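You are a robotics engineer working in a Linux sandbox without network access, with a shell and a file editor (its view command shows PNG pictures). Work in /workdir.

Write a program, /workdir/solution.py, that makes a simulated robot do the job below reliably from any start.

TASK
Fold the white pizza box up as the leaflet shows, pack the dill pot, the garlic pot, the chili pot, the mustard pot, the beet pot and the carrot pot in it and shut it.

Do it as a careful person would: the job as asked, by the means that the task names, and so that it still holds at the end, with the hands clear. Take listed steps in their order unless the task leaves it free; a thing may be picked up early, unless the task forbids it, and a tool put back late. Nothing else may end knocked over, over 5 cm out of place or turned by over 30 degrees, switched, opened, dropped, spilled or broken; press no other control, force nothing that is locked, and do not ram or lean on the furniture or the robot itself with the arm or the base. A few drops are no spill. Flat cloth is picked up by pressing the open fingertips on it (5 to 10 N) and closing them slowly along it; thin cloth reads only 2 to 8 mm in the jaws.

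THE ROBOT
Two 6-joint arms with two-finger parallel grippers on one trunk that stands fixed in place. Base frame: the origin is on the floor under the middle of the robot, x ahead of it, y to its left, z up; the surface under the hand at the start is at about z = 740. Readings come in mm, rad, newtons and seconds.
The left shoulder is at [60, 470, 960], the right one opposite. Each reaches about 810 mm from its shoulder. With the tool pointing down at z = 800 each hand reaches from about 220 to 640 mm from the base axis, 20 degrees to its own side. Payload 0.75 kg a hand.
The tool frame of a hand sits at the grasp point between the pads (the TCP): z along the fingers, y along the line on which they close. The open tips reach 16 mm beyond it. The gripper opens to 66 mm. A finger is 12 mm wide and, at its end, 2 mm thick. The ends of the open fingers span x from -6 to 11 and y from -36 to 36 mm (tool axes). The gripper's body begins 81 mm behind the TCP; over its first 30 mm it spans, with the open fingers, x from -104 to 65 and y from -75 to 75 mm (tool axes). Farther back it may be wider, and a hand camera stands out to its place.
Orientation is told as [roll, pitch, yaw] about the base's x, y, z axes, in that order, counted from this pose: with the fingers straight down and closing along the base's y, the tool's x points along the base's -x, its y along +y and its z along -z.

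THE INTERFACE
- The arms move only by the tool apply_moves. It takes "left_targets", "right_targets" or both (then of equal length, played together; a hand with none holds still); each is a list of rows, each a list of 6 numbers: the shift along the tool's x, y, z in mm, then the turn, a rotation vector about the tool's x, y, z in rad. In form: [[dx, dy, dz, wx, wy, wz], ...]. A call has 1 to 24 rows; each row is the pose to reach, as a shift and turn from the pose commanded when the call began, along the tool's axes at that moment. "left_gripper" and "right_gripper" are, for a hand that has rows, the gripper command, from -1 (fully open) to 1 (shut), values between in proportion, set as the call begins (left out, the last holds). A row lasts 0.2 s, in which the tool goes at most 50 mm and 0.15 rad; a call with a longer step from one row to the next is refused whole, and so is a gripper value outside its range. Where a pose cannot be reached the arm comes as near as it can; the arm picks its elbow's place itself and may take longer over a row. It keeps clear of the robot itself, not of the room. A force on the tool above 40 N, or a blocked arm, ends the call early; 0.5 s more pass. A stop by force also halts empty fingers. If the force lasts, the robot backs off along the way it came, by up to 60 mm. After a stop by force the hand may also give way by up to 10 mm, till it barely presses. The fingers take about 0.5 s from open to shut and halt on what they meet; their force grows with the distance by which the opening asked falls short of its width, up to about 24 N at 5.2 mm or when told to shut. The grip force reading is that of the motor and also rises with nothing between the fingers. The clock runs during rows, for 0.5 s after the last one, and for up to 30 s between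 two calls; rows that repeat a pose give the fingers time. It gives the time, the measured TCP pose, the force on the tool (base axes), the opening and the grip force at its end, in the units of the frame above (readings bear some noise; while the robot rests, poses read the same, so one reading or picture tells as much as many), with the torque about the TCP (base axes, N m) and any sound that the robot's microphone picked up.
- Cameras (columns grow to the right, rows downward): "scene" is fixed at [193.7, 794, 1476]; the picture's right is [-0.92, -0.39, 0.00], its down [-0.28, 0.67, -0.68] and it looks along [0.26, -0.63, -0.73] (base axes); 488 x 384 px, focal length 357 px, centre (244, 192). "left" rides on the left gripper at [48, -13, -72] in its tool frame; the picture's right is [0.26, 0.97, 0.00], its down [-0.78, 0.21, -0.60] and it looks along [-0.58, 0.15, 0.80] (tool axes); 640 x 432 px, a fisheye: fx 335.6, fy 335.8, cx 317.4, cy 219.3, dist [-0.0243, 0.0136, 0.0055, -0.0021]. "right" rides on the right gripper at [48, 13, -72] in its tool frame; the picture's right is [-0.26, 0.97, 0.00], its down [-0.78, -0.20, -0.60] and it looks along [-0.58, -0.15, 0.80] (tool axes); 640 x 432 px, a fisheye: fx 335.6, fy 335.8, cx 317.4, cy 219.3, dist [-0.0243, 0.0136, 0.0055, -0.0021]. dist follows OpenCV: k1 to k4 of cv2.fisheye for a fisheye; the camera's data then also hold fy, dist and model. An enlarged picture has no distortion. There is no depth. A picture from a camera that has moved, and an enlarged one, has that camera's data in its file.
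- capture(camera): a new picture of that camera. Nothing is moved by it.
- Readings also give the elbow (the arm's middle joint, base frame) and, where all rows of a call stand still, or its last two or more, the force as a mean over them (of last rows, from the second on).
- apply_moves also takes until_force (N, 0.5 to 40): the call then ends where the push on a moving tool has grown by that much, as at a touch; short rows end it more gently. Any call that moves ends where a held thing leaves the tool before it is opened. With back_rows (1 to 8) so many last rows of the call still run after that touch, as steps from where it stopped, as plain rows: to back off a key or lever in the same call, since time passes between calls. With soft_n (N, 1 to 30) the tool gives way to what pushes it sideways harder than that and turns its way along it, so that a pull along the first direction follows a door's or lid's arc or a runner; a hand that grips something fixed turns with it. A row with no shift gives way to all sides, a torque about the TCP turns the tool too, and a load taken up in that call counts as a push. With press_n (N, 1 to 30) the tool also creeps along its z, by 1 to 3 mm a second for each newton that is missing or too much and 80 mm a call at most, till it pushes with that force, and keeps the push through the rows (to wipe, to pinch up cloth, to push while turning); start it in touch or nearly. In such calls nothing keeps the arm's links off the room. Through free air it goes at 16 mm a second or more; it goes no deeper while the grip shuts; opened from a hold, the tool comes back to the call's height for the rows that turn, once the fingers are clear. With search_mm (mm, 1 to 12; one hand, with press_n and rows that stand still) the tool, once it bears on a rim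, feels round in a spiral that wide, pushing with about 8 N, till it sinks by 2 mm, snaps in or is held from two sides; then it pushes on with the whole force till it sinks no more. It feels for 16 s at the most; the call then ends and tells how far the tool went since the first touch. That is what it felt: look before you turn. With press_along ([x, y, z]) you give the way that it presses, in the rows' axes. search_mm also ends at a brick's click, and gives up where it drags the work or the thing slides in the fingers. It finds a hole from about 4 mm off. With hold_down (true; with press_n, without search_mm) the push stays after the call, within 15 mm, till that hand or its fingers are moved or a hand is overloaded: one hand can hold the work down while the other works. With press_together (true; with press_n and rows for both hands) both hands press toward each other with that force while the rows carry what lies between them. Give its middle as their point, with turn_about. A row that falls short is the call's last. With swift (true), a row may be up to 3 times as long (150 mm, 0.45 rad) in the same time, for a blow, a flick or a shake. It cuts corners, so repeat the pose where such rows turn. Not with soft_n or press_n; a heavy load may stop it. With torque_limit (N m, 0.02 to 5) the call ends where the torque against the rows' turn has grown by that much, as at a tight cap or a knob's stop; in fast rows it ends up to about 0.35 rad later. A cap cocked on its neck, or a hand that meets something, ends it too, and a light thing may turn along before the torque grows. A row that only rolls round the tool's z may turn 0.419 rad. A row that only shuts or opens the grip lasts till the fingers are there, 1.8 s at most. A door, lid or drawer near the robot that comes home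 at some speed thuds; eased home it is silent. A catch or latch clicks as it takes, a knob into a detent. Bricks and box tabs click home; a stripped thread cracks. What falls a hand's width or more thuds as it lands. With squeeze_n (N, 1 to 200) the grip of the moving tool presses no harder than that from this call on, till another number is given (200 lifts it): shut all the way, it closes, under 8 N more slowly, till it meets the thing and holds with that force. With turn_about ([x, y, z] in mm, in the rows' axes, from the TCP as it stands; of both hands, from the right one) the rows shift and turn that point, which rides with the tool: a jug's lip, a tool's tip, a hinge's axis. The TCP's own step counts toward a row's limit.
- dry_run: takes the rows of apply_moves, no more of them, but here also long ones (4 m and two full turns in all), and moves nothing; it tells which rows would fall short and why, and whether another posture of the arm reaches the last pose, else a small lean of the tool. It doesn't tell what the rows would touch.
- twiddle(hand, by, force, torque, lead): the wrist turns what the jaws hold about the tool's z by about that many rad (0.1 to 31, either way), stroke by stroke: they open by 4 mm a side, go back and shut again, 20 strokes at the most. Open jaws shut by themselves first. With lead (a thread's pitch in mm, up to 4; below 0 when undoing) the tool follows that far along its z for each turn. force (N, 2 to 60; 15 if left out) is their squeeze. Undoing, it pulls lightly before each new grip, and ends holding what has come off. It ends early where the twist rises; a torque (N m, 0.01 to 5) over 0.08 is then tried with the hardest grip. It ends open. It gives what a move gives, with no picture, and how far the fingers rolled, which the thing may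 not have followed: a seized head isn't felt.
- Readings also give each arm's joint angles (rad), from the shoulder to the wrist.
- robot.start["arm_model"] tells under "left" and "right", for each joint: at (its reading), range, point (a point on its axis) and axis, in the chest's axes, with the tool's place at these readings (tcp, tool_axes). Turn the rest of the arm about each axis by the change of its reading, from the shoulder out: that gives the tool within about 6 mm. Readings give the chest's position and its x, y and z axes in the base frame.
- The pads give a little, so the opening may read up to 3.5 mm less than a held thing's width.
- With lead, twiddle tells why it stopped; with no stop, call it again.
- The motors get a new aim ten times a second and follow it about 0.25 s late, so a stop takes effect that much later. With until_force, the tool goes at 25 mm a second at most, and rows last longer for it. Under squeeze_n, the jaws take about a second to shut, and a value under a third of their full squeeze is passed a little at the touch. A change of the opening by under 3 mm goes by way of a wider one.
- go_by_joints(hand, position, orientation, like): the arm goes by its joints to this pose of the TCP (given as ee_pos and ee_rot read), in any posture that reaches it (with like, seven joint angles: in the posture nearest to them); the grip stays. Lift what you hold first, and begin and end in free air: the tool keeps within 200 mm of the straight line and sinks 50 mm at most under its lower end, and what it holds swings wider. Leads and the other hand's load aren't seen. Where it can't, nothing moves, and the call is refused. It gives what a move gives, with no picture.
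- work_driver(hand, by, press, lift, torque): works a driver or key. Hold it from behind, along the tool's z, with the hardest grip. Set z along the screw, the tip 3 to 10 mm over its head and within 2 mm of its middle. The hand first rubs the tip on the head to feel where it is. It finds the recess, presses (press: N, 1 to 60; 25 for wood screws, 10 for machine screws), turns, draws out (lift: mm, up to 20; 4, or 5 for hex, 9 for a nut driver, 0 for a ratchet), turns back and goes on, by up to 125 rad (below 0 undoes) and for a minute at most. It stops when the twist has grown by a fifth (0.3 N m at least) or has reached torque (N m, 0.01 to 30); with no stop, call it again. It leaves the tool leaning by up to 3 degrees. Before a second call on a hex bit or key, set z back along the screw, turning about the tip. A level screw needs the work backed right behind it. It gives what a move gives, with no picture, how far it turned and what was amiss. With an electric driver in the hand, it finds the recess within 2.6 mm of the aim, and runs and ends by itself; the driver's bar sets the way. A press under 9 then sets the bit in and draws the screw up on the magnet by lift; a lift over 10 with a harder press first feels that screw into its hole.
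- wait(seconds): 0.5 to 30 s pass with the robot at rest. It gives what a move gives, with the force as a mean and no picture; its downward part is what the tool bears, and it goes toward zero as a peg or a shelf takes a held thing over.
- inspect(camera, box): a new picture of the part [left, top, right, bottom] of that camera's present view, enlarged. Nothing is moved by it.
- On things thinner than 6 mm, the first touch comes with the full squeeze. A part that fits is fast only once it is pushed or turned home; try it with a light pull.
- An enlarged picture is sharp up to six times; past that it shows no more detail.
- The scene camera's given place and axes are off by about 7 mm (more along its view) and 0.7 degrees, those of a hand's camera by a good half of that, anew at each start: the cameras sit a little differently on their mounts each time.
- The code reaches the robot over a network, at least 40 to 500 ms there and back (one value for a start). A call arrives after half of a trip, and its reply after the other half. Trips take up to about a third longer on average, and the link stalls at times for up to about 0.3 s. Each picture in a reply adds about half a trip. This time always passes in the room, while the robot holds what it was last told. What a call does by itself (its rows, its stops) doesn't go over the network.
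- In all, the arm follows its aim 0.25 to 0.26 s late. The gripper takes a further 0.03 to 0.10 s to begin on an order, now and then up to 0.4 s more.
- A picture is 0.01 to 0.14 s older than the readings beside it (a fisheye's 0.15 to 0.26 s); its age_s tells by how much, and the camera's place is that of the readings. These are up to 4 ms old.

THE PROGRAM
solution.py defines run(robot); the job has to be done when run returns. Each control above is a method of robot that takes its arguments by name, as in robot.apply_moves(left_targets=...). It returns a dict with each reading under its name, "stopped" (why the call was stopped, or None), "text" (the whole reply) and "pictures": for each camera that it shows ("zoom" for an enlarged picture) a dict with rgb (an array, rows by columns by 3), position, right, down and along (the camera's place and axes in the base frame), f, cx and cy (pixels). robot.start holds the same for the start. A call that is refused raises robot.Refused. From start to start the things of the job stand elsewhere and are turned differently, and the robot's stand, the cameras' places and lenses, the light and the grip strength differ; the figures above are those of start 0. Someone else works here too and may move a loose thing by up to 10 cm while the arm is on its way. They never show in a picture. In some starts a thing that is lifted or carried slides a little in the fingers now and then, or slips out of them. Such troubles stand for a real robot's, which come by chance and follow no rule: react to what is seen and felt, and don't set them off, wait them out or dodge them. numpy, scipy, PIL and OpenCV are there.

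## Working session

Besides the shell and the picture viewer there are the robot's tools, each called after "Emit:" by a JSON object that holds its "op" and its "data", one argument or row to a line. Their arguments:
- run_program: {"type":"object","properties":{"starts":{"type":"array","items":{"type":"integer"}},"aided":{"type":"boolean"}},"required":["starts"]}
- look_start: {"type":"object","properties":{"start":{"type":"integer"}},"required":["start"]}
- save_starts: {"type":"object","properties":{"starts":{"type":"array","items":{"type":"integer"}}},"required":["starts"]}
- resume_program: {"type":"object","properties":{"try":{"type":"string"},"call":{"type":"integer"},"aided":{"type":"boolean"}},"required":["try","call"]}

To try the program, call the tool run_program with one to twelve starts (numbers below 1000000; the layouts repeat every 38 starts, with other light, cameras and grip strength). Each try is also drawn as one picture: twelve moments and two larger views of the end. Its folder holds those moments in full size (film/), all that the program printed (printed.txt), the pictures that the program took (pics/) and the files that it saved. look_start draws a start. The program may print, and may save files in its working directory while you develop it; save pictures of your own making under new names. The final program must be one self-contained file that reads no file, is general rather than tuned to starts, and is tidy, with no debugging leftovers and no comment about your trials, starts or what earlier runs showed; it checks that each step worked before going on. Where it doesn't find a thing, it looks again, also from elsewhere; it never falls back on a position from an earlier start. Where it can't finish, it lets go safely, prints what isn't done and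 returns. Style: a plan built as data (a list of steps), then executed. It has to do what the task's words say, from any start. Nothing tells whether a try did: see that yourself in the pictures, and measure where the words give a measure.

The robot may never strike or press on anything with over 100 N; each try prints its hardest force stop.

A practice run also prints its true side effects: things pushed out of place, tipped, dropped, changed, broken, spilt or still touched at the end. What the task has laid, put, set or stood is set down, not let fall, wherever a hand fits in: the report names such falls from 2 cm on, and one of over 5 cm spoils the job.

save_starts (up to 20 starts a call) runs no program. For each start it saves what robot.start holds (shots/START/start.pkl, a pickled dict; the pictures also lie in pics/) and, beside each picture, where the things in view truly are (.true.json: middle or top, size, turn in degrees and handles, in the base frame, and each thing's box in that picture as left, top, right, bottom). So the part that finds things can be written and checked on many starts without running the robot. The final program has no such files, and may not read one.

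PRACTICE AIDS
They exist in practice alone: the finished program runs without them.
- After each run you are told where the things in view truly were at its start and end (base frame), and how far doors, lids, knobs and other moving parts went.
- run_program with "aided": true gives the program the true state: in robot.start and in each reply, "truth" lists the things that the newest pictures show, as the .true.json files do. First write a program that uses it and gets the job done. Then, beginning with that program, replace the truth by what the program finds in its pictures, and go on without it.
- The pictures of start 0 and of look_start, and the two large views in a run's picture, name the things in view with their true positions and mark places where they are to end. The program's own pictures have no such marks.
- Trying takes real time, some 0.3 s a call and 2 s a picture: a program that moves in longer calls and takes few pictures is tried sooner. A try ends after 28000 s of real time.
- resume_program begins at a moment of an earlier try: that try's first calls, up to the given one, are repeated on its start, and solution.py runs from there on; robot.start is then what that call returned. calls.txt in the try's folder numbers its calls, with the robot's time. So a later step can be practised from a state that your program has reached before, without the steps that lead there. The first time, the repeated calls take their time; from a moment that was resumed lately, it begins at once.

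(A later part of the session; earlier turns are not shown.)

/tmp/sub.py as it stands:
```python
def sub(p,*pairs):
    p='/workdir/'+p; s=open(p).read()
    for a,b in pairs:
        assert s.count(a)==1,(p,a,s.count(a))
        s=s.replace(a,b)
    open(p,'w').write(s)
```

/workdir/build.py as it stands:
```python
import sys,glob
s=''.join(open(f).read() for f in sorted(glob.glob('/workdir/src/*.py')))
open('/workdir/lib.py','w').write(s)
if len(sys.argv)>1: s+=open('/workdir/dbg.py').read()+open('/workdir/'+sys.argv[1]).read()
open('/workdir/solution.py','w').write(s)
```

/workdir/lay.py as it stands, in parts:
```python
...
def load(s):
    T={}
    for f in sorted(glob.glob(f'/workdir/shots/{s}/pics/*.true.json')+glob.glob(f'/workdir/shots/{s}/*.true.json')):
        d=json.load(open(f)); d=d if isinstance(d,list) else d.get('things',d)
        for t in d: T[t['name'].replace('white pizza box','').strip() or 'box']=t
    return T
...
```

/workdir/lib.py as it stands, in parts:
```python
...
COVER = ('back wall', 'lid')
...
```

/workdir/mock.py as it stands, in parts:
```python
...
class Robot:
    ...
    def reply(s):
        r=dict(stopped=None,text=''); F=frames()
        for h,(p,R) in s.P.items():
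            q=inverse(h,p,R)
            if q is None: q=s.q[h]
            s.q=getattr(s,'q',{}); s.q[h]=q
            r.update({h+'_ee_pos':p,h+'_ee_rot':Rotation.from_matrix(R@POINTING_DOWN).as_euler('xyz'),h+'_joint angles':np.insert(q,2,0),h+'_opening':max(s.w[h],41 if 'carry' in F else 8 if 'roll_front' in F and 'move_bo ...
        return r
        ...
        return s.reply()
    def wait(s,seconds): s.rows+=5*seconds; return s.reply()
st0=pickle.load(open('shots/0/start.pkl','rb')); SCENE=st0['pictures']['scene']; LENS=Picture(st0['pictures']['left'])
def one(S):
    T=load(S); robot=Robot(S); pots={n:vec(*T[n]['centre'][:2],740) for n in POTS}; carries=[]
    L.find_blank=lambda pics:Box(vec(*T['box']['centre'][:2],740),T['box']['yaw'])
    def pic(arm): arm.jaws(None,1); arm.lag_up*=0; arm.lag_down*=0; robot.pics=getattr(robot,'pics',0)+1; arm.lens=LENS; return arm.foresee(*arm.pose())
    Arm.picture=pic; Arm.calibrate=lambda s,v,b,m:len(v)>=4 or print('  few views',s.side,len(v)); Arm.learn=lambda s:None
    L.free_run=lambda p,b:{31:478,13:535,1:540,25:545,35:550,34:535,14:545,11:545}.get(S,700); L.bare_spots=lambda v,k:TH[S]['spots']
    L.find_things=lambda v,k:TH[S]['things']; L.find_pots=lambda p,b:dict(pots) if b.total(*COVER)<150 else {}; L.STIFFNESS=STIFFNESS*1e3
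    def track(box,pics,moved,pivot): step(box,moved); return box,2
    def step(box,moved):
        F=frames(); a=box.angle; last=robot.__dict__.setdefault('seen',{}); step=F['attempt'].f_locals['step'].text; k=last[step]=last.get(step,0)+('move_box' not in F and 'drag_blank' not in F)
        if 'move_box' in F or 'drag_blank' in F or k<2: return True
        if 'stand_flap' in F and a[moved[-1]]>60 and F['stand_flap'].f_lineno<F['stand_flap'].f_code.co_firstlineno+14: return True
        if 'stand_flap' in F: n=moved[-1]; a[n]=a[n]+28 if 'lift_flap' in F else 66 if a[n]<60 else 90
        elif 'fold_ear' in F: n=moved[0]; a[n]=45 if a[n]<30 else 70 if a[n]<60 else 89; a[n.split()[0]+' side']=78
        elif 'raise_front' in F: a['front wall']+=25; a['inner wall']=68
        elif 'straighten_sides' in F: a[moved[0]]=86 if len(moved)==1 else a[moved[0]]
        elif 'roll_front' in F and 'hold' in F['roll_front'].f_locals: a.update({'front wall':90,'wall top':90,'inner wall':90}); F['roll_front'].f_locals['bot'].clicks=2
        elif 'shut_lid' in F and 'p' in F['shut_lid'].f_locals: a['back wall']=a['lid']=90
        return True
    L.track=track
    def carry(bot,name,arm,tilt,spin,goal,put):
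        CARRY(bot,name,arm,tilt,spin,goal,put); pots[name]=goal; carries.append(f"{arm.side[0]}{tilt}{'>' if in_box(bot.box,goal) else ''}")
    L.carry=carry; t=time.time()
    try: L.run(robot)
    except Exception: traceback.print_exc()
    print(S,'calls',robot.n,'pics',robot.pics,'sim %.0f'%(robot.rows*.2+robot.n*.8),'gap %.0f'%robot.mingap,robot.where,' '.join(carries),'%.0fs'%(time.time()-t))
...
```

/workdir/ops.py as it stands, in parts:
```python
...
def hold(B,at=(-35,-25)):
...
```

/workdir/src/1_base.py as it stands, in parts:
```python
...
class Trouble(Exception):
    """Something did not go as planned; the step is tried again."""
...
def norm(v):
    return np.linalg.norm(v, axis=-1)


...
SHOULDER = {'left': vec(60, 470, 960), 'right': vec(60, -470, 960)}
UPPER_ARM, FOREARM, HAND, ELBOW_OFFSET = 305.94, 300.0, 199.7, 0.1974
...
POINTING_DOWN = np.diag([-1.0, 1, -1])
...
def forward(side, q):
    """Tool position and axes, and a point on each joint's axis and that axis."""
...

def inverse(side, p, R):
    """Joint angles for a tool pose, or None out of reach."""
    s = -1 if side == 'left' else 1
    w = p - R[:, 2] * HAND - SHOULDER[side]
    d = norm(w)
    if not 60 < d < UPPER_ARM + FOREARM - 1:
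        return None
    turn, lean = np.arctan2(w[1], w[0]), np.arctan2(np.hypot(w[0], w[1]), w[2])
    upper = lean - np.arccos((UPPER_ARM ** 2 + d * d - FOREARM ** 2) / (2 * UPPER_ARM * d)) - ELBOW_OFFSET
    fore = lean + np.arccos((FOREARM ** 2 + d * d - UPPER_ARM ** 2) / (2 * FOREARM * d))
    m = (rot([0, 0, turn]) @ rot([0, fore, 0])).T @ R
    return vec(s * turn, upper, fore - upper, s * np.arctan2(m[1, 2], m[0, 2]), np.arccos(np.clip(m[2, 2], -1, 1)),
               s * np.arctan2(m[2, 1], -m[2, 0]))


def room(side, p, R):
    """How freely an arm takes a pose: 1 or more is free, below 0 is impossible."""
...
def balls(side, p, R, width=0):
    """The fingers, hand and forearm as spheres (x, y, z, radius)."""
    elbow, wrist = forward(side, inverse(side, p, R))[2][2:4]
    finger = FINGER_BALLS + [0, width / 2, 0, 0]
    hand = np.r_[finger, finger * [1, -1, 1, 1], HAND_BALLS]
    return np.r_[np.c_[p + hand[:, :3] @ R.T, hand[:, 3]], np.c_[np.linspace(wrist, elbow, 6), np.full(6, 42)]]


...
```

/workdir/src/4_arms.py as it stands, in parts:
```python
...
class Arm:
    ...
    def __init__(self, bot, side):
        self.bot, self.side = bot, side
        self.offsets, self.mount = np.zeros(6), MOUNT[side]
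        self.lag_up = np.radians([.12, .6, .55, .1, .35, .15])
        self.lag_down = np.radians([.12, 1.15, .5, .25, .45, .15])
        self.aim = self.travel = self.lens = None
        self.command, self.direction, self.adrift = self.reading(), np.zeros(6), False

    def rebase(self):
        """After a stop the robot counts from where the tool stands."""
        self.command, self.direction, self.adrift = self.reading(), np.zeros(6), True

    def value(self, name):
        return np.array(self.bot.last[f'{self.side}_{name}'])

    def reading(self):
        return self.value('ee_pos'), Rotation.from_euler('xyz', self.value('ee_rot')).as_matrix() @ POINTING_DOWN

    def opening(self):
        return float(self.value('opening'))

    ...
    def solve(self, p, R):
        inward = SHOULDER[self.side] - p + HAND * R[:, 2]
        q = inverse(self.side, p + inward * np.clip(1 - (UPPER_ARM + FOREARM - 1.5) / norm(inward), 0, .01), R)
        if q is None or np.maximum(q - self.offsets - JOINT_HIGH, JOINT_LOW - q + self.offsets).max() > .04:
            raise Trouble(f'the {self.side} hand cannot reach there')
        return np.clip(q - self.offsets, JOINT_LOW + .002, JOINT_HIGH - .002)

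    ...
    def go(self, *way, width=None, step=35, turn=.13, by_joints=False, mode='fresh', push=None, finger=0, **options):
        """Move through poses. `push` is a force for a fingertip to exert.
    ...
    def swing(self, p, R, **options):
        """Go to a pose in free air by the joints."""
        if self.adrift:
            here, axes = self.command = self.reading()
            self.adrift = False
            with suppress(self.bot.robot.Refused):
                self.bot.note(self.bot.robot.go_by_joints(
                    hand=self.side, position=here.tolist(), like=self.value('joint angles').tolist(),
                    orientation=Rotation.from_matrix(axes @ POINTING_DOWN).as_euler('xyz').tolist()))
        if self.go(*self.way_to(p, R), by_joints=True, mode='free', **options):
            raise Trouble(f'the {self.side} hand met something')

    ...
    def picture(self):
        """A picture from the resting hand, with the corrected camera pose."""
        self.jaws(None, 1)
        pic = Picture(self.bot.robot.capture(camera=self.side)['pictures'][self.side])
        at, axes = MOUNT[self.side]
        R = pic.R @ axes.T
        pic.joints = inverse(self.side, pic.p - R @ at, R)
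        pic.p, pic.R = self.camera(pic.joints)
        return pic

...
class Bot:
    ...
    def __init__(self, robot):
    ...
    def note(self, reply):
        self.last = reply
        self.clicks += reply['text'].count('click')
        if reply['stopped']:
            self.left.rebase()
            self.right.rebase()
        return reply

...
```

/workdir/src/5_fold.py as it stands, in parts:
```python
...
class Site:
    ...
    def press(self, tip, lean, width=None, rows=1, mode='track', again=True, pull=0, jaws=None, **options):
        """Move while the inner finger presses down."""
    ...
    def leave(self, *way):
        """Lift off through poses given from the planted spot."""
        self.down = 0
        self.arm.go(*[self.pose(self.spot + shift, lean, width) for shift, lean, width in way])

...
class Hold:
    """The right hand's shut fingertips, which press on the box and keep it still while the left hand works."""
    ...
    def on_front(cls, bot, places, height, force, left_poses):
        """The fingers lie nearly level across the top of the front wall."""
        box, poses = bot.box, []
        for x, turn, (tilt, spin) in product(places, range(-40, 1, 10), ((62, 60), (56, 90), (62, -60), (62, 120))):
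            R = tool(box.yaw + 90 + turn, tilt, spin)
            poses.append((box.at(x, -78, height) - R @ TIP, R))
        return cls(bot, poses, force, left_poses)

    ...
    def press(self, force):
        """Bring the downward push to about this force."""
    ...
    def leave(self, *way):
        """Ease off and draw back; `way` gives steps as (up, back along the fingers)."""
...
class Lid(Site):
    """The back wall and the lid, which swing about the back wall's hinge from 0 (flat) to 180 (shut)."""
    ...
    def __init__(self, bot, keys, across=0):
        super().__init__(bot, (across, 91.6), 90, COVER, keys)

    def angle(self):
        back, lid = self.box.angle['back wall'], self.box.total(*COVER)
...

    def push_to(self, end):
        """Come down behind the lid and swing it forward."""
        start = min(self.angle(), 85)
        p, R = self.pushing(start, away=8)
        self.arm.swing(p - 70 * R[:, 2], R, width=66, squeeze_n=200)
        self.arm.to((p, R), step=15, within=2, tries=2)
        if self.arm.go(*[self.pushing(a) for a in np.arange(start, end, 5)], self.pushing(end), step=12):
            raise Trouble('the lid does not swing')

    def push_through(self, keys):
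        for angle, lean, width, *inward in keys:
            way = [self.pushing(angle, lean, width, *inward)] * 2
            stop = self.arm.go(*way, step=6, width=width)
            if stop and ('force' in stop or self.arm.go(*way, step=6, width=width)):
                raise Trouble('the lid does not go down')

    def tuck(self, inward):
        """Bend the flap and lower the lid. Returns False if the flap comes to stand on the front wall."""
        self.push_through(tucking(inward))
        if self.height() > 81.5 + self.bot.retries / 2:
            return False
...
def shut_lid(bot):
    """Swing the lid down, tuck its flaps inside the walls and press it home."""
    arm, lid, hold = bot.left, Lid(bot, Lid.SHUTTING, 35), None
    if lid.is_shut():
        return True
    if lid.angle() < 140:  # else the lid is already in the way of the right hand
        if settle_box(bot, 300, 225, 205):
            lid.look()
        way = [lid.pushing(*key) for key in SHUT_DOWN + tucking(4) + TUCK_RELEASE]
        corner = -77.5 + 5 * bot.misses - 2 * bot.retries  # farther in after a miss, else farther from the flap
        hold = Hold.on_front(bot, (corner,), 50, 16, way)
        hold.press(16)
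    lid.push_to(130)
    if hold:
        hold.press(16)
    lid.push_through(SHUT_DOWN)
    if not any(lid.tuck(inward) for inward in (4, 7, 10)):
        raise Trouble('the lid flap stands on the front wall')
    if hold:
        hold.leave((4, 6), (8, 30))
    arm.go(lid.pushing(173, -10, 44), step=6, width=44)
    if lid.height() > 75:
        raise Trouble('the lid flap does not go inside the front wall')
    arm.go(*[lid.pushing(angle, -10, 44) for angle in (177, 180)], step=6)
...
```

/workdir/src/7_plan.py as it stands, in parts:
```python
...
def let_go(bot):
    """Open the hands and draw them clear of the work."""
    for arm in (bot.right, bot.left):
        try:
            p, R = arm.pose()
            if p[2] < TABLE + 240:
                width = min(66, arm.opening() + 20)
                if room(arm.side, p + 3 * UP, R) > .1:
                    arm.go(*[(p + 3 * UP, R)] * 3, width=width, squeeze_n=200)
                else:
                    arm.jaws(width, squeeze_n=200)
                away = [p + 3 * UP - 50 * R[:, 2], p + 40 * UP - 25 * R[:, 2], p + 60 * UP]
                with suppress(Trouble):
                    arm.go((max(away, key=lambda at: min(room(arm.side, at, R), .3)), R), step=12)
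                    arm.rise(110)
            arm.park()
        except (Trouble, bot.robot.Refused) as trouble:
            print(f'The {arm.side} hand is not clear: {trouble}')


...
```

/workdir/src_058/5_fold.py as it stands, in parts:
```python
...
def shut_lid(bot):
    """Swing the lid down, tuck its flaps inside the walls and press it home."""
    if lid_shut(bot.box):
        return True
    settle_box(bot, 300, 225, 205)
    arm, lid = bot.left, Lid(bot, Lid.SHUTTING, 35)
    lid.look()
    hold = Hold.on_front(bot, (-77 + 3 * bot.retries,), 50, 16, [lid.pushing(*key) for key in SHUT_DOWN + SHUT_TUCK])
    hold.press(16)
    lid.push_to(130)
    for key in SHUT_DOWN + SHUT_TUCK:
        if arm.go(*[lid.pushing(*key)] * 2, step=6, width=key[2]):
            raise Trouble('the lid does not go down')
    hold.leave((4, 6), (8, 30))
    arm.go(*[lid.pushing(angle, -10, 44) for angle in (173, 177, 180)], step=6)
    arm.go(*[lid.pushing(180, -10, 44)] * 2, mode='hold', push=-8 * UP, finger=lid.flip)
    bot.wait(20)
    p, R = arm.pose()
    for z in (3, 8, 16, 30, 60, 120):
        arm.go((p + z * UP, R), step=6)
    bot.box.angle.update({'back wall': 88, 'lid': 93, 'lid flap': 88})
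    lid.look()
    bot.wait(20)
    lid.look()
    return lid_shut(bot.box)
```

```bash
cd /workdir; cp -r src src_063; cat > /tmp/e1.py <<'E'
import sys; sys.path.insert(0,'/tmp')
from sub import sub
sub('src/1_base.py',
('''def inverse(side, p, R):
    """Joint angles for a tool pose, or None out of reach."""
''','''def inverse(side, p, R, slack=0):
    """Joint angles for a tool pose, or None if it is out of reach by more than `slack`."""
'''),
('''    d = norm(w)
    if not 60 < d < UPPER_ARM + FOREARM - 1:
        return None
''','''    d = np.clip(norm(w), 60, UPPER_ARM + FOREARM - 1)
    if abs(norm(w) - d) > slack:
        return None
'''),
('forward(side, inverse(side, p, R))[2][2:4]','forward(side, inverse(side, p, R, np.inf))[2][2:4]'))
sub('src/4_arms.py',
('''        self.command, self.direction, self.adrift = self.reading(), np.zeros(6), False

''','''        self.command, self.direction = self.reading(), np.zeros(6)
        self.adrift = room(side, *self.command) < .1  # a stretched arm may stand short of its command

'''),
('''        """After a stop the robot counts from where the tool stands."""
        self.command, self.direction, self.adrift = self.reading(), np.zeros(6), True
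''','''        """After a stop the robot counts from about where the tool stands."""
        self.command, self.direction, self.adrift = self.reading(), np.zeros(6), True

    def anchor(self):
        """Command the pose that the tool has, so that the rows count from a known pose again."""
        if self.adrift:
            p, R = self.reading()
            with suppress(self.bot.robot.Refused):
                reply = self.bot.robot.go_by_joints(
                    hand=self.side, position=p.tolist(), like=self.value('joint angles').tolist(),
                    orientation=Rotation.from_matrix(R @ POINTING_DOWN).as_euler('xyz').tolist())
                self.command, self.adrift = (p, R), False
                self.bot.note(reply)
'''),
('''        inward = SHOULDER[self.side] - p + HAND * R[:, 2]
        q = inverse(self.side, p + inward * np.clip(1 - (UPPER_ARM + FOREARM - 1.5) / norm(inward), 0, .01), R)
''','''        q = inverse(self.side, p, R, 6)
'''),
('''        if self.adrift:
            here, axes = self.command = self.reading()
            self.adrift = False
            with suppress(self.bot.robot.Refused):
                self.bot.note(self.bot.robot.go_by_joints(
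                    hand=self.side, position=here.tolist(), like=self.value('joint angles').tolist(),
                    orientation=Rotation.from_matrix(axes @ POINTING_DOWN).as_euler('xyz').tolist()))
        if self.go(*self.way_to''','''        self.anchor()
        if self.go(*self.way_to'''),
('pic.joints = inverse(self.side, pic.p - R @ at, R)','pic.joints = inverse(self.side, pic.p - R @ at, R, np.inf)'))
sub('src/5_fold.py',
('''        super().__init__(bot, (across, 91.6), 90, COVER, keys)
''','''        super().__init__(bot, (across, 91.6), 90, COVER, keys)
        self.hold = None
'''),
('''            stop = self.arm.go(*way, step=6, width=width)
            if stop and ('force' in stop or self.arm.go(*way, step=6, width=width)):
                raise Trouble('the lid does not go down')
''','''            stop = self.arm.go(*way, step=6, width=width)
            if stop and 'force' not in stop:  # the lid has only slid in the fingers
                self.arm.anchor()
                self.steady()
                stop = self.arm.go(*way, step=6, width=width)
            if stop:
                raise Trouble('the lid does not go down')
'''),
('''    def push_to(self, end):
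''','''    def steady(self):
        """Renew the right hand's push on the box, if it holds it."""
        if self.hold:
            self.hold.arm.anchor()
            self.hold.press(16)

    def push_to(self, end):
'''),
('''    arm, lid, hold = bot.left, Lid(bot, Lid.SHUTTING, 35), None
''','''    arm, lid = bot.left, Lid(bot, Lid.SHUTTING, 35)
'''),
('''        hold = Hold.on_front(bot, (corner,), 50, 16, way)
        hold.press(16)
    lid.push_to(130)
    if hold:
        hold.press(16)
''','''        lid.hold = Hold.on_front(bot, (corner,), 50, 16, way)
        lid.steady()
    lid.push_to(130)
    lid.steady()
'''),
('''    if hold:
        hold.leave((4, 6), (8, 30))
''','''    if lid.hold:
        lid.hold.leave((4, 6), (8, 30))
'''))
sub('src/7_plan.py',
('''                width = min(66, arm.opening() + 20)
''','''                width = min(66, arm.opening() + 20) if arm.opening() > 1 else 0
'''),
('''        except (Trouble, bot.robot.Refused) as trouble:
            print(f'The {arm.side}''','''        except Exception as trouble:
            print(f'The {arm.side}'''),
('''        except (Trouble, bot.robot.Refused) as trouble:
            print(f'Trouble''','''        except Exception as trouble:  # whatever it is, the hands have to let go
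            print(f'Trouble'''))
E
python /tmp/e1.py; python build.py; awk 'length>120' src/*.py; cat lay.py; python - <<'E'
import pickle
T=pickle.load(open('/workdir/v/things.pkl','rb')); print(list(T)[:50])
E
```

```text
import json,glob,numpy as np
def load(s):
    T={}
    for f in sorted(glob.glob(f'/workdir/shots/{s}/pics/*.true.json')+glob.glob(f'/workdir/shots/{s}/*.true.json')):
        d=json.load(open(f)); d=d if isinstance(d,list) else d.get('things',d)
        for t in d: T[t['name'].replace('white pizza box','').strip() or 'box']=t
    return T
if __name__=='__main__':
    from core import *
    for s in range(38):
        T=load(s); b=T['box']; c=np.array(b['centre']); Q=Rz(b['yaw'])
        P=[np.array(t['centre']) for k,t in T.items() if k.endswith(' pot') and t['size'][0]==42]
        dL=[np.hypot(*(p-SH['left'])[:2]) for p in P]; dR=[np.hypot(*(p-SH['right'])[:2]) for p in P]
        print(s,c[:2],b['yaw'],'far %.0f'%max(np.minimum(dL,dR)),' '.join('(%.0f,%.0f)'%tuple((Q.T@(p-c))[:2]) for p in sorted(P,key=lambda p:-(Q.T@(p-c))[1])[:4]),'gap %.0f'%min(np.linalg.norm(p-q) for p in P for q in P if p is not q))
[37, 35, 34, 32, 29, 26, 19, 14, 10, 9, 7, 4, 6, 23, 18, 16, 11, 1, 0, 8, 5, 36, 31, 30, 3, 28, 22, 20, 2, 17, 13, 27, 12, 33, 25, 24, 21, 15]
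```

```bash
cd /workdir; cat dbg.py | head -120
```

```text
# ===== dev hooks =====
import sys,os,pickle,traceback,time
np.set_printoptions(precision=1,suppress=True,linewidth=200)
class D: T={}; n=0; off=None; site=None; bot=None; S=0; fresh=set(); t0=0
def LOG(*a): print(*a,file=D.log); D.log.flush()
class Proxy:
    def __init__(s,r): s.r=r; s.start=r.start; s.Refused=r.Refused; s.upd(r.start)
    def upd(s,r):
        for t in r.get('truth') or []: D.T[t['name'].replace('white pizza box','').strip() or 'box']=t
        D.clock=r.get('clock',getattr(D,'clock',0))
    def __getattr__(s,k):
        def f(**kw):
            r=getattr(s.r,k)(**kw); D.n+=1; s.upd(r)
            if k=='capture': D.fresh={t['name'] for t in r.get('truth') or []}
            elif D.bot: D.bot.last=r; line(k,kw,r)
            return r
        return f
def tpose():
    b=D.T['box']; c=vec(*b['centre']); P=[(vec(0,0,0),c)]
    for n,q in (('left side',(-86.5,0)),('right side',(86.5,0)),('front wall',(0,-91.7)),('back wall',(0,91.6))):
        if n in D.T:
            w=vec(*D.T[n]['pivot'])
            if norm((c+rot_z(b['yaw'])@vec(*q,0)-w)[:2])<2.2: P.append((vec(*q,0),w))
    m=np.array([p[0] for p in P]); w=np.array([p[1] for p in P]); mm=m-m.mean(0); ww=w-w.mean(0); y0=np.radians(b['yaw']); k=4000
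    yaw=np.degrees(np.arctan2((mm[:,0]*ww[:,1]-mm[:,1]*ww[:,0]).sum()+k*np.sin(y0),(mm[:,:2]*ww[:,:2]).sum()+k*np.cos(y0)))
    c=w.mean(0)-rot_z(yaw)@m.mean(0); c[2]=TABLE; return c,yaw
def cal(p):
    t,d=D.off or (vec(0,0,0),0); return rot_z(d)@vec(p[0],p[1],TABLE)+t
def truebox():
    c,y=tpose(); b=Box(cal(c),y+(D.off[1] if D.off else 0))
    for n in HINGES:
        if n in D.T: b.angle[n]=D.T[n]['now']
    return b
AB=lambda n:''.join(w[0] for w in n.split())
def angs(b): return ' '.join(f'{AB(n)}={a:.0f}' for n,a in b.angle.items() if abs(a)>.9)
def line(k,kw,r):
    f=sys._getframe(2); st=[]
    while f and f.f_code.co_name!='attempt':
        if f.f_code.co_name not in('send','go','<genexpr>','move'): st.append(f.f_code.co_name)
        f=f.f_back
    a=D.bot.right if 'right_targets' in kw or kw.get('hand')=='right' else D.bot.left; rr=lambda v:' '.join('%.0f'%x for x in v)
    txt=' | '.join(l for l in r['text'].split('\n') if l and not l.startswith(('left_','right_','chest','clock','left joints','right joints','stops so'))).replace('the commanded pose is now the measured one','').replace('(the readings are from after the stop)','').replace('approached as far as the arm can','')[:130]
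    s=D.site; tb=truebox() if 'box' in D.T else None; F=a.value('contact_force'); out=f"{D.n} {'<'.join(st[:3])}: "
    if s is not None and 'carry' not in st and 'view' not in st and 'move_box' not in st:
        out+=(f"A {rr(s.tip())} B {rr((a.tip(s.flip)-s.origin)@s.axes)} ph {s.lean():.0f}" if a.side=='left' else f"R {rr((a.tip()-s.origin)@s.axes)}")+f" w {a.opening():.0f}/{a.grip_force():.0f} F {rr(F@s.axes)}"
        if tb:
            names=list(s.moved)[:3]+(['left front ear','right front ear','left side','right side'] if 'roll_front' in st else ['lid flap','left lid wing','right lid wing','left side','right side','left back ear','right back ear','front wall'] if isinstance(s,Lid) else [])
            out+=f" | {rr([tb.angle[n] for n in names])} | {rr(((tb.at(*s.hinge)-s.origin)@s.axes)[:2])} {(tb.yaw+s.facing-bearing(s.axes[:,0])+180)%360-180:.0f} {D.T['box']['tilt'] or ''}"
    else: out+=f"{a.side[0]} {rr(a.tip()-TABLE*UP)} w {a.opening():.0f}/{a.grip_force():.0f} F {rr(F)}"
    LOG(out,('!! '+txt) if txt else '')
_si=Site.look
def _sl(s,*a): D.site=s; return _si(s,*a)
Site.look=_sl
_hv=Site.hover
def _h(s,*a):
    if D.site is not s or getattr(D,'post',0)!=(s.flip,s.tilt): D.post=(s.flip,s.tilt); LOG('site',s.moved[:1],s.flip,s.tilt,'%.2f'%s.free)
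    D.site=s; return _hv(s,*a)
Site.hover=_h
_ll=Lid.look
def _l2(s,*a): D.site=s; return _ll(s,*a)
Lid.look=_l2
_ap=Arm.picture
def _p(s):
    pic=_ap(s); pic.n=D.n; pic.side=s.side; return pic
Arm.picture=_p
def dump(kind,pics,**k):
    with open('samples.pkl','ab') as f: pickle.dump(dict(kind=kind,pics=[(getattr(p,'n',0),getattr(p,'side',''),p.p,p.R) for p in pics],**k),f)
st_=lambda b:(b.centre.copy(),b.yaw,dict(b.angle))
_cal=Arm.calibrate
def _c(s,views,box,mv):
    _cal(s,views,box,mv); LOG('cal',s.side,len(views),np.degrees(s.offsets),box.centre,'%.1f'%box.yaw)
    if mv and 'box' in D.T: c,y=tpose(); D.off=(box.centre-rot_z(box.yaw-y)@c,box.yaw-y); LOG('truth',c,y)
Arm.calibrate=_c
_fb,_tr,_fp,_fr=find_blank,track,find_pots,free_run
def find_blank(pic):
    b=_fb(pic); t=truebox() if 'box' in D.T else None; LOG('blank',b and (b.centre,b.yaw),t and (t.centre,t.yaw)); return b
def track(box,pics,moved,pivot):
    t=truebox() if 'box' in D.T else None; prior=st_(box); t0=time.process_time(); g,sure=_tr(box,pics,moved,pivot); at=box.local(pivot)
    dump('track',pics,prior=prior,moved=tuple(moved),pivot=pivot,truth=t and st_(t),got=st_(g),ok=sure,step=D.step)
    ok=sure>=1-.12*(len(pics)-1)
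    LOG(f'{D.n} TRACK',len(pics),'%.2f'%sure,'ok' if ok else 'no',','.join(map(AB,moved)),g.centre[:2],'%.1f'%g.yaw,angs(g),'' if not t else f"ERR {(t.local(g.at(*at))-at)[:2]} {g.yaw-t.yaw:.1f} "+' '.join(f'{AB(n)}{g.angle[n]-t.angle[n]:+.0f}' for n in HINGES if abs(g.angle[n]-t.angle[n])>3.5),'%.1fs'%(time.process_time()-t0))
    return g,sure
def find_pots(pic,box):
    got=_fp(pic,box); t={n:cal(D.T[n]['centre'])+UP*(3 if D.T[n]['foot_top_z'][0]>741.5 else 0) for n in POTS if n in D.fresh}
    dump('pots',[pic],truth=t,box=st_(box),got=got)
    LOG(f'{D.n} POTS',' '.join(f'{n[:4]}{p[:2].round()}'+(f'e{norm((p-t[n])[:2]):.0f}' if n in t else '') for n,p in got.items()))
    return got
def free_run(pic,box):
    got=_fr(pic,box); dump('free',[pic],box=st_(box),got=got); LOG('free',got); return got
_at=attempt
def attempt(bot,step):
    D.bot=bot; D.step=step.text; D.site=None; LOG('==',step.text,D.n,'t=%.0f'%D.clock,'real %.0f'%(time.time()-D.t0)); return _at(bot,step)
_run=run
def run(robot):
    D.S=int(os.getcwd().split('start')[-1]); D.log=open('log.txt','w'); D.t0=time.time(); vary(D.S); so=sys.stdout
    class Tee:
        def write(s,t): so.write(t); D.log.write('>> '+t if t.strip() else t)
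        def flush(s): pass
    sys.stdout=Tee()
    try: _run(Proxy(robot))
    except Exception: traceback.print_exc(file=D.log); so.write('EXC '+traceback.format_exc()[-300:])
    if 'box' in D.T: LOG('END',D.n,'t=%.0f'%D.clock,'real %.0f'%(time.time()-D.t0),angs(truebox()))
    sys.stdout=so; D.log.flush()
```

```bash
cd /workdir; sed -i "s/TH\[S\]/TH[S%38]/g; s/\.get(S,700)/.get(S%38,700)/" mock.py; nproc; (python mock.py 97 & python mock.py 1 & python mock.py 19 & python mock.py 31 & wait) 2>&1 | tail -20
```

```text
2
Traceback (most recent call last):
  File "/workdir/mock.py", line 73, in <module>
    for S in map(int,sys.argv[1:] or range(38)): one(S)
                                                 ~~~^^^
  File "/workdir/mock.py", line 42, in one
    T=load(S); robot=Robot(S); pots={n:vec(*T[n]['centre'][:2],740) for n in POTS}; carries=[]
                     ~~~~~^^^
  File "/workdir/mock.py", line 16, in __init__
    s.start=s.reply(); s.mingap=999
            ~~~~~~~^^
  File "/workdir/mock.py", line 22, in reply
    if q is None: q=s.q[h]
                    ~~~^^^
KeyError: 'right'
The box is folded, packed and shut.
19 calls 1145 pics 94 sim 2324 gap 32 ['shut_lid', 'attempt'] r0 r10 l20 l0> l0> l10> r20 l0> r36 l0> r0 l0> 19s
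The box is folded, packed and shut.
31 calls 1174 pics 95 sim 2411 gap 19 ['roll_front', 'attempt'] r0 l0> r0 l0> r0 l0> r20 l0> r0 l0> r28 l0> 19s
The box is folded, packed and shut.
1 calls 1148 pics 92 sim 2359 gap 19 ['roll_front', 'attempt'] r0 l0> r0 l0> r0 l0> r0 l0> r0 l0> r0 l0> 20s
```

```bash
cd /workdir; cat src/2_box.py src/3_see.py
```

```text
# ----------------------------------------------------------------------------------------------------------- the box

# A panel hangs on its parent by a hinge through `hinge`; `facing` points across it. All is given for the flat blank.
Panel = namedtuple('Panel', 'parent hinge facing corners')
CARD = 3.0


def both_halves(*corners):
    return list(corners) + [(-x, y) for x, y in corners[::-1]]


def blank_panels():
    panels = {
        'base': Panel(None, (0, 0), 0, both_halves((86.5, -91.7), (86.5, 91.6))),
        'front wall': Panel('base', (0, -91.7), -90, both_halves((87.7, -139.6), (87.7, -91.7))),
        'wall top': Panel('front wall', (0, -139.6), -90, both_halves((85.5, -146.4), (85.5, -139.6))),
        'inner wall': Panel('wall top', (0, -146.4), -90, both_halves((80.7, -191.5), (83.6, -146.4))),
        'back wall': Panel('base', (0, 91.6), 90, both_halves((86, 91.6), (86, 140.1))),
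        'lid': Panel('back wall', (0, 140.1), 90, both_halves((82.3, 140.1), (82.3, 310.4))),
        'lid flap': Panel('lid', (0, 310.4), 90, both_halves((78.2, 310.4), (65.5, 353.3)))}
    for side, m in (('left', -1), ('right', 1)):
        for name, parent, hinge, facing, corners in (
                ('side', 'base', (86.5, 0), 90 - 90 * m,
                 ((86.5, -88.2), (134.35, -88.2), (134.35, 88.2), (86.5, 88.2))),
                ('front ear', f'{side} side', (110, -88.2), -90,
                 ((89, -147.3), (122.5, -147.3), (132.45, -127), (132.45, -88.2), (89, -88.2))),
                ('back ear', f'{side} side', (110, 88.2), 90,
                 ((89, 88.2), (132.45, 88.2), (132.45, 124), (122.5, 144.4), (89, 144.4))),
                ('lid wing', 'lid', (82.3, 240), 90 - 90 * m,
                 ((82.3, 146.3), (90, 148), (98, 153.2), (106, 162), (114, 174.3), (121.8, 190), (121.8, 291.3),
                  (82.3, 306.5)))):
            corners = [(m * x, y) for x, y in corners[::m]]
            panels[f'{side} {name}'] = Panel(parent, (m * hinge[0], hinge[1]), facing, corners)
    return panels


PANELS = blank_panels()
HINGES = tuple(PANELS)[1:]
SIDES = {'left side': -1, 'right side': 1}
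FRONT = ('front wall', 'wall top', 'inner wall')
COVER = ('back wall', 'lid')


def inside(corners, xy):
    """How far points lie within a convex polygon whose corners run anticlockwise."""
    corners = np.array(corners)
    along = np.roll(corners, -1, 0) - corners
    inward = along[:, ::-1] * [-1, 1] / norm(along)[:, None]
    return (xy @ inward.T - (corners * inward).sum(1)).min(-1)


def spread_over(corners, step, margin=0):
    """Points spread over a panel of the flat blank."""
    low, high = np.min(corners, 0) + margin, np.max(corners, 0) - margin
    xy = np.array(list(product(*(np.linspace(a, b, int(abs(b - a) / step) + 2) for a, b in zip(low, high)))))
    xy = xy[inside(corners, xy) > margin - .1]
    return np.c_[xy, np.full(len(xy), CARD / 2)]


CLOUD = {name: spread_over(panel.corners, 17) for name, panel in PANELS.items()}


class Box:
    """The box's pose on the table and the angles of its hinges."""

    def __init__(self, centre, yaw, angle=()):
        self.centre, self.yaw = centre, yaw
        self.angle = dict.fromkeys(HINGES, 0.0) | dict(angle)

    def bent(self, names, angles):
        """The same box with other angles at some hinges."""
        return Box(self.centre, self.yaw, self.angle | dict(zip(names, angles)))

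    def axes(self):
        return rot_z(self.yaw)

    def at(self, x, y, z=0):
        return self.centre + self.axes() @ vec(x, y, z)

    def local(self, p):
        return (p - self.centre) @ self.axes()

    def total(self, *names):
        return sum(self.angle[name] for name in names)

    def frames(self):
        """For each panel, the turn and shift that take it from the flat blank to its place."""
        frames = {'base': (self.axes(), self.centre)}
        for name in HINGES:
            parent, hinge, facing, _ = PANELS[name]
            R, p = frames[parent]
            turn, hinge = rot(level(facing - 90) * np.radians(self.angle[name])), vec(*hinge, CARD / 2)
            frames[name] = R @ turn, p + R @ (hinge - turn @ hinge)
        return frames

    def balls(self, names=HINGES):
        """Panels as small spheres (x, y, z, radius)."""
        frames = self.frames()
        points = np.concatenate([CLOUD[name] @ frames[name][0].T + frames[name][1] for name in names])
        return np.c_[points, np.full(len(points), 3)]


def blank_slabs():
    """The panels, tabs and slots as convex slabs: their panels, their bounding planes and points along their rims."""
    slabs = [(name, panel.corners, True) for name, panel in PANELS.items()]
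    for (name, x0, x1, y0, y1), m in product((('inner wall', 32, 63.5, -194.5, -190), ('base', 29.3, 65.8, -86.4, -82)),
                                             (1, -1)):
        slabs.append((name, [(m * x, y) for x, y in ((x0, y0), (x1, y0), (x1, y1), (x0, y1))[::m]], name != 'base'))
    planes, rims = [], []
    for k, (name, corners, white) in enumerate(slabs):
        joined = [panel.corners for other, panel in PANELS.items()
                  if name == panel.parent or other == PANELS[name].parent]
        own = [(*UP, CARD + .1 * (not white), white), (*-UP, 0, white)]
        corners = np.c_[corners, np.zeros(len(corners))]
        for a, b in zip(corners, np.roll(corners, -1, 0)):
            outward, n = np.cross(b - a, UP) / norm(b - a), int(norm(b - a) / 7) + 1
            own.append((*outward, outward @ a, any(inside(other, ((a + b) / 2 + outward)[:2]) > 0 for other in joined)))
            rims += [(k, *(a + (b - a) * (i + .5) / n + z * UP), *outward) for i in range(n) for z in (0, CARD)]
        planes.append((own + own)[:10])
    return [slab[0] for slab in slabs], np.array(planes), np.array(rims)


def hangs_on(name, hinge):
    return name == hinge or name != 'base' and hangs_on(PANELS[name].parent, hinge)


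# A plane is (normal, offset, whether white); a rim point is (slab, point, outward direction).
SLABS, PLANES, RIMS = blank_slabs()
CARRIED = np.array([[hangs_on(name, hinge) for hinge in HINGES] for name in SLABS])

# ---------------------------------------------------------------------------------------------------------- pictures

def sharpened(rgb):
    """Undo a soft lens's blur, which shows in how little the strongest edges flatten when they are blurred further."""
    rgb = rgb.astype('f4')
    fine, coarse = (np.hypot(*np.gradient(cv2.GaussianBlur(rgb.mean(2), (0, 0), s))) for s in (.7, 2.5))
    crest = (coarse > np.percentile(coarse, 98)) & (fine >= .93 * cv2.dilate(fine, np.ones((3, 3))))
    variance = 5.76 / max(float(np.median(fine[crest] / coarse[crest])) ** 2 - 1, 1) - .82
    return np.clip(rgb + min(max(variance - .4, 0) / 1.44, 1) * (rgb - cv2.GaussianBlur(rgb, (0, 0), 1.2)), 0, 255)


class Picture:
    """A picture with its camera's lens and pose."""

    def __init__(self, data):
        self.rgb = sharpened(data['rgb'])
        self.p = np.array(data['position'], float)
        u, _, v = np.linalg.svd(np.c_[data['right'], data['down'], data['along']])
        self.R = u @ v
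        self.f = vec(data['f'], data.get('fy', data['f']))
        self.c = vec(data['cx'], data['cy']) - .5
        self.dist = data['dist'] if data.get('model') == 'fisheye' else None
        self.joints = None
        soft = cv2.GaussianBlur(self.rgb, (0, 0), .7)
        red, blue, bright = soft[..., 0], soft[..., 2], soft.max(2)
        pale = (blue > .6 * red) & (bright > 90)
        white = np.percentile(blue[pale], 80) if pale.sum() > 200 else 180.0
        dark = cv2.morphologyEx((bright < .42 * white).astype('u1'), cv2.MORPH_OPEN, np.ones((7, 7)))
        self.dark = cv2.dilate(dark, np.ones((7, 7))).astype('f4')  # where the robot hides the scene
        hidden = np.where(self.dark, np.nan, 0).astype('f4')
        self.card = hidden + np.maximum(blue - .35 * red, 0) / white  # high on white card, low on wood and cut edges
        self.neutral = hidden + np.clip((blue / (red + 5) - .5) / .2, 0, 1)

    def project(self, points, p=None, R=None):
        x = (points - (self.p if p is None else p)) @ (self.R if R is None else R)
        if self.dist is None:
            return self.c + self.f * x[..., :2] / np.maximum(x[..., 2:], 1)
        r = np.hypot(x[..., 0], x[..., 1]) + 1e-9
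        t = np.arctan2(r, x[..., 2])
        return self.c + self.f * x[..., :2] * (t * np.polyval([*self.dist[::-1], 1], t * t) / r)[..., None]


def sample(image, uv, fill=0):
    if not uv.size:
        return np.zeros(uv.shape[:-1] + image.shape[2:])
    flat = np.asarray(uv, 'f4').reshape(len(uv), -1, 2)
    out = cv2.remap(image.astype('f4', copy=False), flat[..., 0], flat[..., 1], cv2.INTER_LINEAR, borderValue=fill)
    return out.reshape(uv.shape[:-1] + image.shape[2:])


# The outlines of the open fingertips in the left camera, about their usual pixels.
FINGERTIPS = [(vec(213, 141), np.array([[-48.1, -7.1], [1.7, -15.6], [-1.7, 15.6], [-20.7, 52.9]]), 1),
              (vec(419.5, 191), np.array([[44.7, 11.1], [6.3, -13.0], [-6.3, 13.0], [1.0, 52.4]]), -1)]


def find_fingertips(pic, side):
    bright = cv2.GaussianBlur(pic.rgb.max(2), (0, 0), .7)
    contrast = np.log(bright + 20)

    def mirrored(uv):
        return uv if side == 'left' else uv * [-1, 1] + [2 * pic.c[0], 0]

    tips = []
    for usual, shape, turn in FINGERTIPS:
        points = np.concatenate([a + np.outer(np.linspace(.12, .88, 12), b - a) for a, b in zip(shape, shape[1:])])
        along = np.diff(shape, axis=0)
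        outward = np.repeat(turn * along[:, ::-1] * [1, -1] / norm(along)[:, None], 12, axis=0)
        grid = usual + np.mgrid[-28:29, -28:29].reshape(2, -1, 1).transpose(1, 2, 0)
        outside, inside = (sample(contrast, mirrored(grid + points + k * outward)) for k in (2, -2))
        tip = grid[np.minimum(outside - inside, .7).mean(1).argmax(), 0]
        steps = np.arange(-5, 5.1, .5)
        for spread in (2, .8, .8):
            profile = sample(bright, mirrored((tip + points)[:, None] + outward[:, None] * steps[:, None]))
            rise = np.maximum(profile[:, 2:] - profile[:, :-2], 0) ** 2
            offset = rise @ steps[1:-1] / (rise.sum(1) + 1e-6)
            weight = np.minimum(rise.max(1) / 300, 1) / (1 + (offset / spread) ** 2)
            tip = tip + np.linalg.solve(outward.T @ (outward * weight[:, None]) + 1e-3 * np.eye(2),
                                        outward.T @ (weight * offset))
        tips.append(mirrored(tip))
    return np.array(tips)
```

```bash
cd /workdir; sed -i "s/q=inverse(h,p,R)$/q=inverse(h,p,R,np.inf)/; s/    def wait(s,seconds)/    def go_by_joints(s,**k): return s.reply()\n    def wait(s,seconds)/" mock.py; python mock.py 97 2>&1 | tail; tail -5 solution.py; grep -n "truth\|open(" solution.py
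```

```text
The box is folded, packed and shut.
97 calls 1170 pics 96 sim 2382 gap 32 ['shut_lid', 'attempt'] r10 r20 r20 l0> r0 l0> l28 l0> r20 l0> r10 l0> r10 l0> 14s
        if not attempt(bot, step):
            print('Not done: ' + '; '.join(rest.text for rest in PLAN[k:]))
            return
    let_go(bot)
    print('The box is folded, packed and shut.')
```

Emit:
{"op": "run_program", "data": {
  "starts": [97,99,100,101,102,103,104,105,106,107,108,109],
  "aided": false
}}

```text
start 97: the program ran to its end; ended at 3152 s after 1762 calls; force stops 5, the hardest at 46 N; side effects: none; picture: runs/065_start97/film.png
truly, at the start (base frame, mm): white pizza box middle [452.0, 306.0, 741.0], turned 37.0 degrees; dill pot middle [375.0, -33.0, 752.0], turned -94.0 degrees; white pizza box inside top [451.0, 307.0, 743.0], turned 37.0 degrees; garlic pot middle [547.0, -17.0, 752.0], turned -132.0 degrees; chili pot middle [372.0, 41.0, 752.0], turned -47.0 degrees; mustard pot middle [313.0, 125.0, 752.0], turned -132.0 degrees; beet pot middle [645.0, 137.0, 752.0], turned -88.0 degrees; carrot pot middle [471.0, 46.0, 752.0], turned 171.0 degrees; white pizza box back wall middle [382.0, 398.0, 741.0], turned to -0.0 degrees (shut 90.0, open 0.0); white pizza box right back ear middle [470.0, 464.0, 741.0], turned to 0.0 degrees (shut 90.0, open 0.0); white pizza box right side middle [540.0, 373.0, 741.0], turned to 0.0 degrees (shut 90.0, open 0.0); white pizza box left back ear middle [294.0, 330.0, 741.0], turned to 0.0 degrees (shut 90.0, open 0.0); white pizza box left side middle [364.0, 239.0, 741.0], turned to 0.0 degrees (shut 90.0, open 0.0); white pizza box lid middle [315.0, 486.0, 741.0], turned to -0.0 degrees (shut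 90.0, open 0.0); white pizza box front wall middle [522.0, 214.0, 741.0], turned to -0.0 degrees (shut 90.0, open 0.0); white pizza box right lid wing middle [393.0, 549.0, 741.0], turned to 0.0 degrees (shut 90.0, open 0.0)
truly, at the end (base frame, mm): white pizza box middle [408.0, 202.0, 741.0], turned -5.0 degrees; white pizza box inside top [408.0, 204.0, 743.0], turned -5.0 degrees; white pizza box left back ear middle [356.0, 296.0, 766.0], turned to 89.4 degrees (shut 90.0, open 0.0); cone sieve middle [380.0, -265.0, 769.0], turned -90.0 degrees; white pizza box lid middle [409.0, 209.0, 786.0], turned to 94.7 degrees (shut 90.0, open 0.0); white pizza box back wall middle [416.0, 295.0, 766.0], turned to 87.5 degrees (shut 90.0, open 0.0); white pizza box left lid wing middle [328.0, 214.0, 767.0], turned to 92.2 degrees (shut 90.0, open 0.0); white pizza box left side middle [322.0, 210.0, 766.0], turned to 89.6 degrees (shut 90.0, open 0.0); orange seal ring middle [350.0, -363.0, 744.0], turned -90.0 degrees; white pizza box wall top middle [401.0, 114.0, 790.0], turned to 88.7 degrees (shut 90.0, open 0.0); wiper cage middle [390.0, -140.0, 768.0], turned -70.0 degrees; white pizza box right side middle [495.0, 195.0, 766.0], turned to 89.6 degrees (shut 90.0, open 0.0); white pizza box inner wall middle [401.0, 118.0, 766.0], turned to 90.5 degrees (shut 90.0, open 0.0); white pizza box front wall middle [400.0, 111.0, 766.0], turned to 89.4 degrees (shut 90.0, open 0.0); strainer stand middle [510.0, -425.0, 793.0], turned -90.0 degrees; juice cup middle [360.0, -560.0, 767.0], turned -90.0 degrees
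truly, parts that move: white pizza box back wall turns from 90 (shut) to 0 (open) degrees: -0 at the start, -0.4 to 87.5 on the way, 87.5 at the end; white pizza box right back ear turns from 90 (shut) to 0 (open) degrees: 0 at the start, -6.2 to 152 on the way, 89.4 at the end; white pizza box right side turns from 90 (shut) to 0 (open) degrees: 0 at the start, 0 to 137.5 on the way, 89.6 at the end; white pizza box left back ear turns from 90 (shut) to 0 (open) degrees: 0 at the start, -20.3 to 149.4 on the way, 89.4 at the end; white pizza box left side turns from 90 (shut) to 0 (open) degrees: 0 at the start, 0 to 143.3 on the way, 89.6 at the end; white pizza box lid turns from 90 (shut) to 0 (open) degrees: -0 at the start, -1.5 to 94.7 on the way, 94.7 at the end; white pizza box front wall turns from 90 (shut) to 0 (open) degrees: -0 at the start, -0.4 to 91.7 on the way, 89.4 at the end; white pizza box right lid wing turns from 90 (shut) to 0 (open) degrees: 0 at the start, 0 to 157.3 on the way, 93.4 at the end
Trouble (pack the six pots): the chili pot is not in the fingers
The box is folded, packed and shut.

start 99: the program ran to its end; ended at 2987 s after 1721 calls; force stops 1, the hardest at 40 N; side effects: none; picture: runs/065_start99/film.png
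truly, at the start (base frame, mm): white pizza box middle [423.0, 140.0, 741.0], turned -11.0 degrees; dill pot middle [322.0, -63.0, 752.0], turned -135.0 degrees; white pizza box inside top [424.0, 142.0, 743.0], turned -11.0 degrees; garlic pot middle [350.0, -148.0, 752.0], turned -88.0 degrees; chili pot middle [380.0, -221.0, 752.0], turned 51.0 degrees; mustard pot middle [459.0, -126.0, 752.0], turned -56.0 degrees; beet pot middle [673.0, -157.0, 752.0], turned 165.0 degrees; carrot pot middle [642.0, -73.0, 752.0], turned 121.0 degrees; white pizza box left side middle [315.0, 162.0, 741.0], turned to 0.0 degrees (shut 90.0, open 0.0); white pizza box left front ear middle [292.0, 47.0, 741.0], turned to -0.0 degrees (shut 90.0, open 0.0); white pizza box front wall middle [401.0, 27.0, 741.0], turned to -0.0 degrees (shut 90.0, open 0.0); white pizza box wall top middle [395.0, 0.0, 741.0], turned to -0.0 degrees (shut 90.0, open 0.0); white pizza box left back ear middle [338.0, 275.0, 741.0], turned to 0.0 degrees (shut 90.0, open 0.0); white pizza box inner wall middle [390.0, -27.0, 741.0], turned to 0.0 degrees (shut 90.0, open 0.0); wiper cage middle [390.0, -340.0, 768.0], turned -70.0 degrees; white pizza box back wall middle [446.0, 254.0, 741.0], turned to -0.0 degrees (shut 90.0, open 0.0)
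truly, at the end (base frame, mm): white pizza box middle [405.0, 210.0, 741.0], turned -1.0 degrees; white pizza box left back ear middle [346.0, 299.0, 766.0], turned to 89.4 degrees (shut 90.0, open 0.0); white pizza box lid middle [405.0, 218.0, 793.0], turned to 90.6 degrees (shut 90.0, open 0.0); wiper cage middle [390.0, -340.0, 768.0], turned -70.0 degrees; white pizza box back wall middle [406.0, 303.0, 766.0], turned to 87.2 degrees (shut 90.0, open 0.0); white pizza box left lid wing middle [323.0, 215.0, 774.0], turned to 91.3 degrees (shut 90.0, open 0.0); white pizza box left side middle [318.0, 211.0, 766.0], turned to 89.0 degrees (shut 90.0, open 0.0); cone sieve middle [380.0, -465.0, 769.0], turned -90.0 degrees; white pizza box right lid wing middle [488.0, 213.0, 774.0], turned to 88.3 degrees (shut 90.0, open 0.0); white pizza box wall top middle [404.0, 122.0, 790.0], turned to 87.2 degrees (shut 90.0, open 0.0); white pizza box lid flap middle [404.0, 130.0, 777.0], turned to 88.6 degrees (shut 90.0, open 0.0); white pizza box right side middle [492.0, 209.0, 766.0], turned to 89.1 degrees (shut 90.0, open 0.0); white pizza box inner wall middle [404.0, 126.0, 766.0], turned to 91.9 degrees (shut 90.0, open 0.0); white pizza box front wall middle [404.0, 118.0, 766.0], turned to 89.4 degrees (shut 90.0, open 0.0); spouted bowl middle [549.0, -410.0, 773.0], turned -90.0 degrees; orange seal ring middle [350.0, -563.0, 744.0], turned -90.0 degrees
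truly, parts that move: white pizza box left side turns from 90 (shut) to 0 (open) degrees: 0 at the start, 0 to 142 on the way, 89 at the end; white pizza box left front ear turns from 90 (shut) to 0 (open) degrees: -0 at the start, -16.7 to 137.5 on the way, 89.6 at the end; white pizza box front wall turns from 90 (shut) to 0 (open) degrees: -0 at the start, -2.1 to 91.3 on the way, 89.4 at the end; white pizza box wall top turns from 90 (shut) to 0 (open) degrees: -0 at the start, -0.5 to 89.9 on the way, 87.2 at the end; white pizza box left back ear turns from 90 (shut) to 0 (open) degrees: 0 at the start, -16.7 to 149.6 on the way, 89.4 at the end; white pizza box inner wall turns from 90 (shut) to 0 (open) degrees: 0 at the start, -0.2 to 137.2 on the way, 91.9 at the end; white pizza box back wall turns from 90 (shut) to 0 (open) degrees: -0 at the start, -0.5 to 87.2 on the way, 87.2 at the end; white pizza box right side turns from 90 (shut) to 0 (open) degrees: 0 at the start, 0 to 139.7 on the way, 89.1 at the end
Trouble (roll the inner wall over until its tabs click): the inner wall is not in the fingers
Trouble (shut the lid): the lid flap stands on the front wall
The box is folded, packed and shut.

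start 100: the program ran to its end; ended at 2995 s after 1709 calls; force stops 4, the hardest at 42 N; side effects: none; picture: runs/065_start100/film.png
truly, at the start (base frame, mm): white pizza box middle [409.0, 153.0, 741.0], turned -5.0 degrees; dill pot middle [384.0, -178.0, 752.0], turned -151.0 degrees; white pizza box inside top [409.0, 154.0, 743.0], turned -5.0 degrees; garlic pot middle [568.0, -189.0, 752.0], turned 145.0 degrees; chili pot middle [477.0, -186.0, 752.0], turned 147.0 degrees; mustard pot middle [558.0, -44.0, 752.0], turned -89.0 degrees; beet pot middle [306.0, -224.0, 752.0], turned 48.0 degrees; carrot pot middle [480.0, -110.0, 752.0], turned 164.0 degrees; wiper cage middle [390.0, -340.0, 768.0], turned -70.0 degrees; cone sieve middle [380.0, -465.0, 769.0], turned -90.0 degrees; white pizza box left front ear middle [288.0, 46.0, 741.0], turned to -0.0 degrees (shut 90.0, open 0.0); white pizza box front wall middle [399.0, 37.0, 741.0], turned to -0.0 degrees (shut 90.0, open 0.0); white pizza box left side middle [299.0, 163.0, 741.0], turned to 0.0 degrees (shut 90.0, open 0.0); white pizza box wall top middle [396.0, 10.0, 741.0], turned to -0.0 degrees (shut 90.0, open 0.0); white pizza box inner wall middle [394.0, -17.0, 741.0], turned to 0.0 degrees (shut 90.0, open 0.0); spouted bowl middle [549.0, -410.0, 773.0], turned -90.0 degrees
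truly, at the end (base frame, mm): white pizza box middle [398.0, 195.0, 741.0], turned -4.0 degrees; white pizza box inside top [398.0, 196.0, 743.0], turned -4.0 degrees; white pizza box left back ear middle [345.0, 287.0, 766.0], turned to 89.4 degrees (shut 90.0, open 0.0); wiper cage middle [390.0, -340.0, 768.0], turned -70.0 degrees; white pizza box back wall middle [404.0, 287.0, 766.0], turned to 87.5 degrees (shut 90.0, open 0.0); white pizza box lid middle [398.0, 202.0, 786.0], turned to 94.7 degrees (shut 90.0, open 0.0); white pizza box left lid wing middle [317.0, 205.0, 767.0], turned to 91.4 degrees (shut 90.0, open 0.0); white pizza box left side middle [311.0, 201.0, 766.0], turned to 89.6 degrees (shut 90.0, open 0.0); cone sieve middle [380.0, -465.0, 769.0], turned -90.0 degrees; white pizza box wall top middle [392.0, 106.0, 790.0], turned to 88.5 degrees (shut 90.0, open 0.0); white pizza box right side middle [484.0, 189.0, 766.0], turned to 89.6 degrees (shut 90.0, open 0.0); white pizza box inner wall middle [392.0, 110.0, 766.0], turned to 90.7 degrees (shut 90.0, open 0.0); white pizza box front wall middle [391.0, 103.0, 766.0], turned to 89.4 degrees (shut 90.0, open 0.0); spouted bowl middle [549.0, -410.0, 773.0], turned -90.0 degrees; orange seal ring middle [350.0, -563.0, 744.0], turned -90.0 degrees; flat lid middle [359.0, 631.0, 764.0], turned -90.0 degrees
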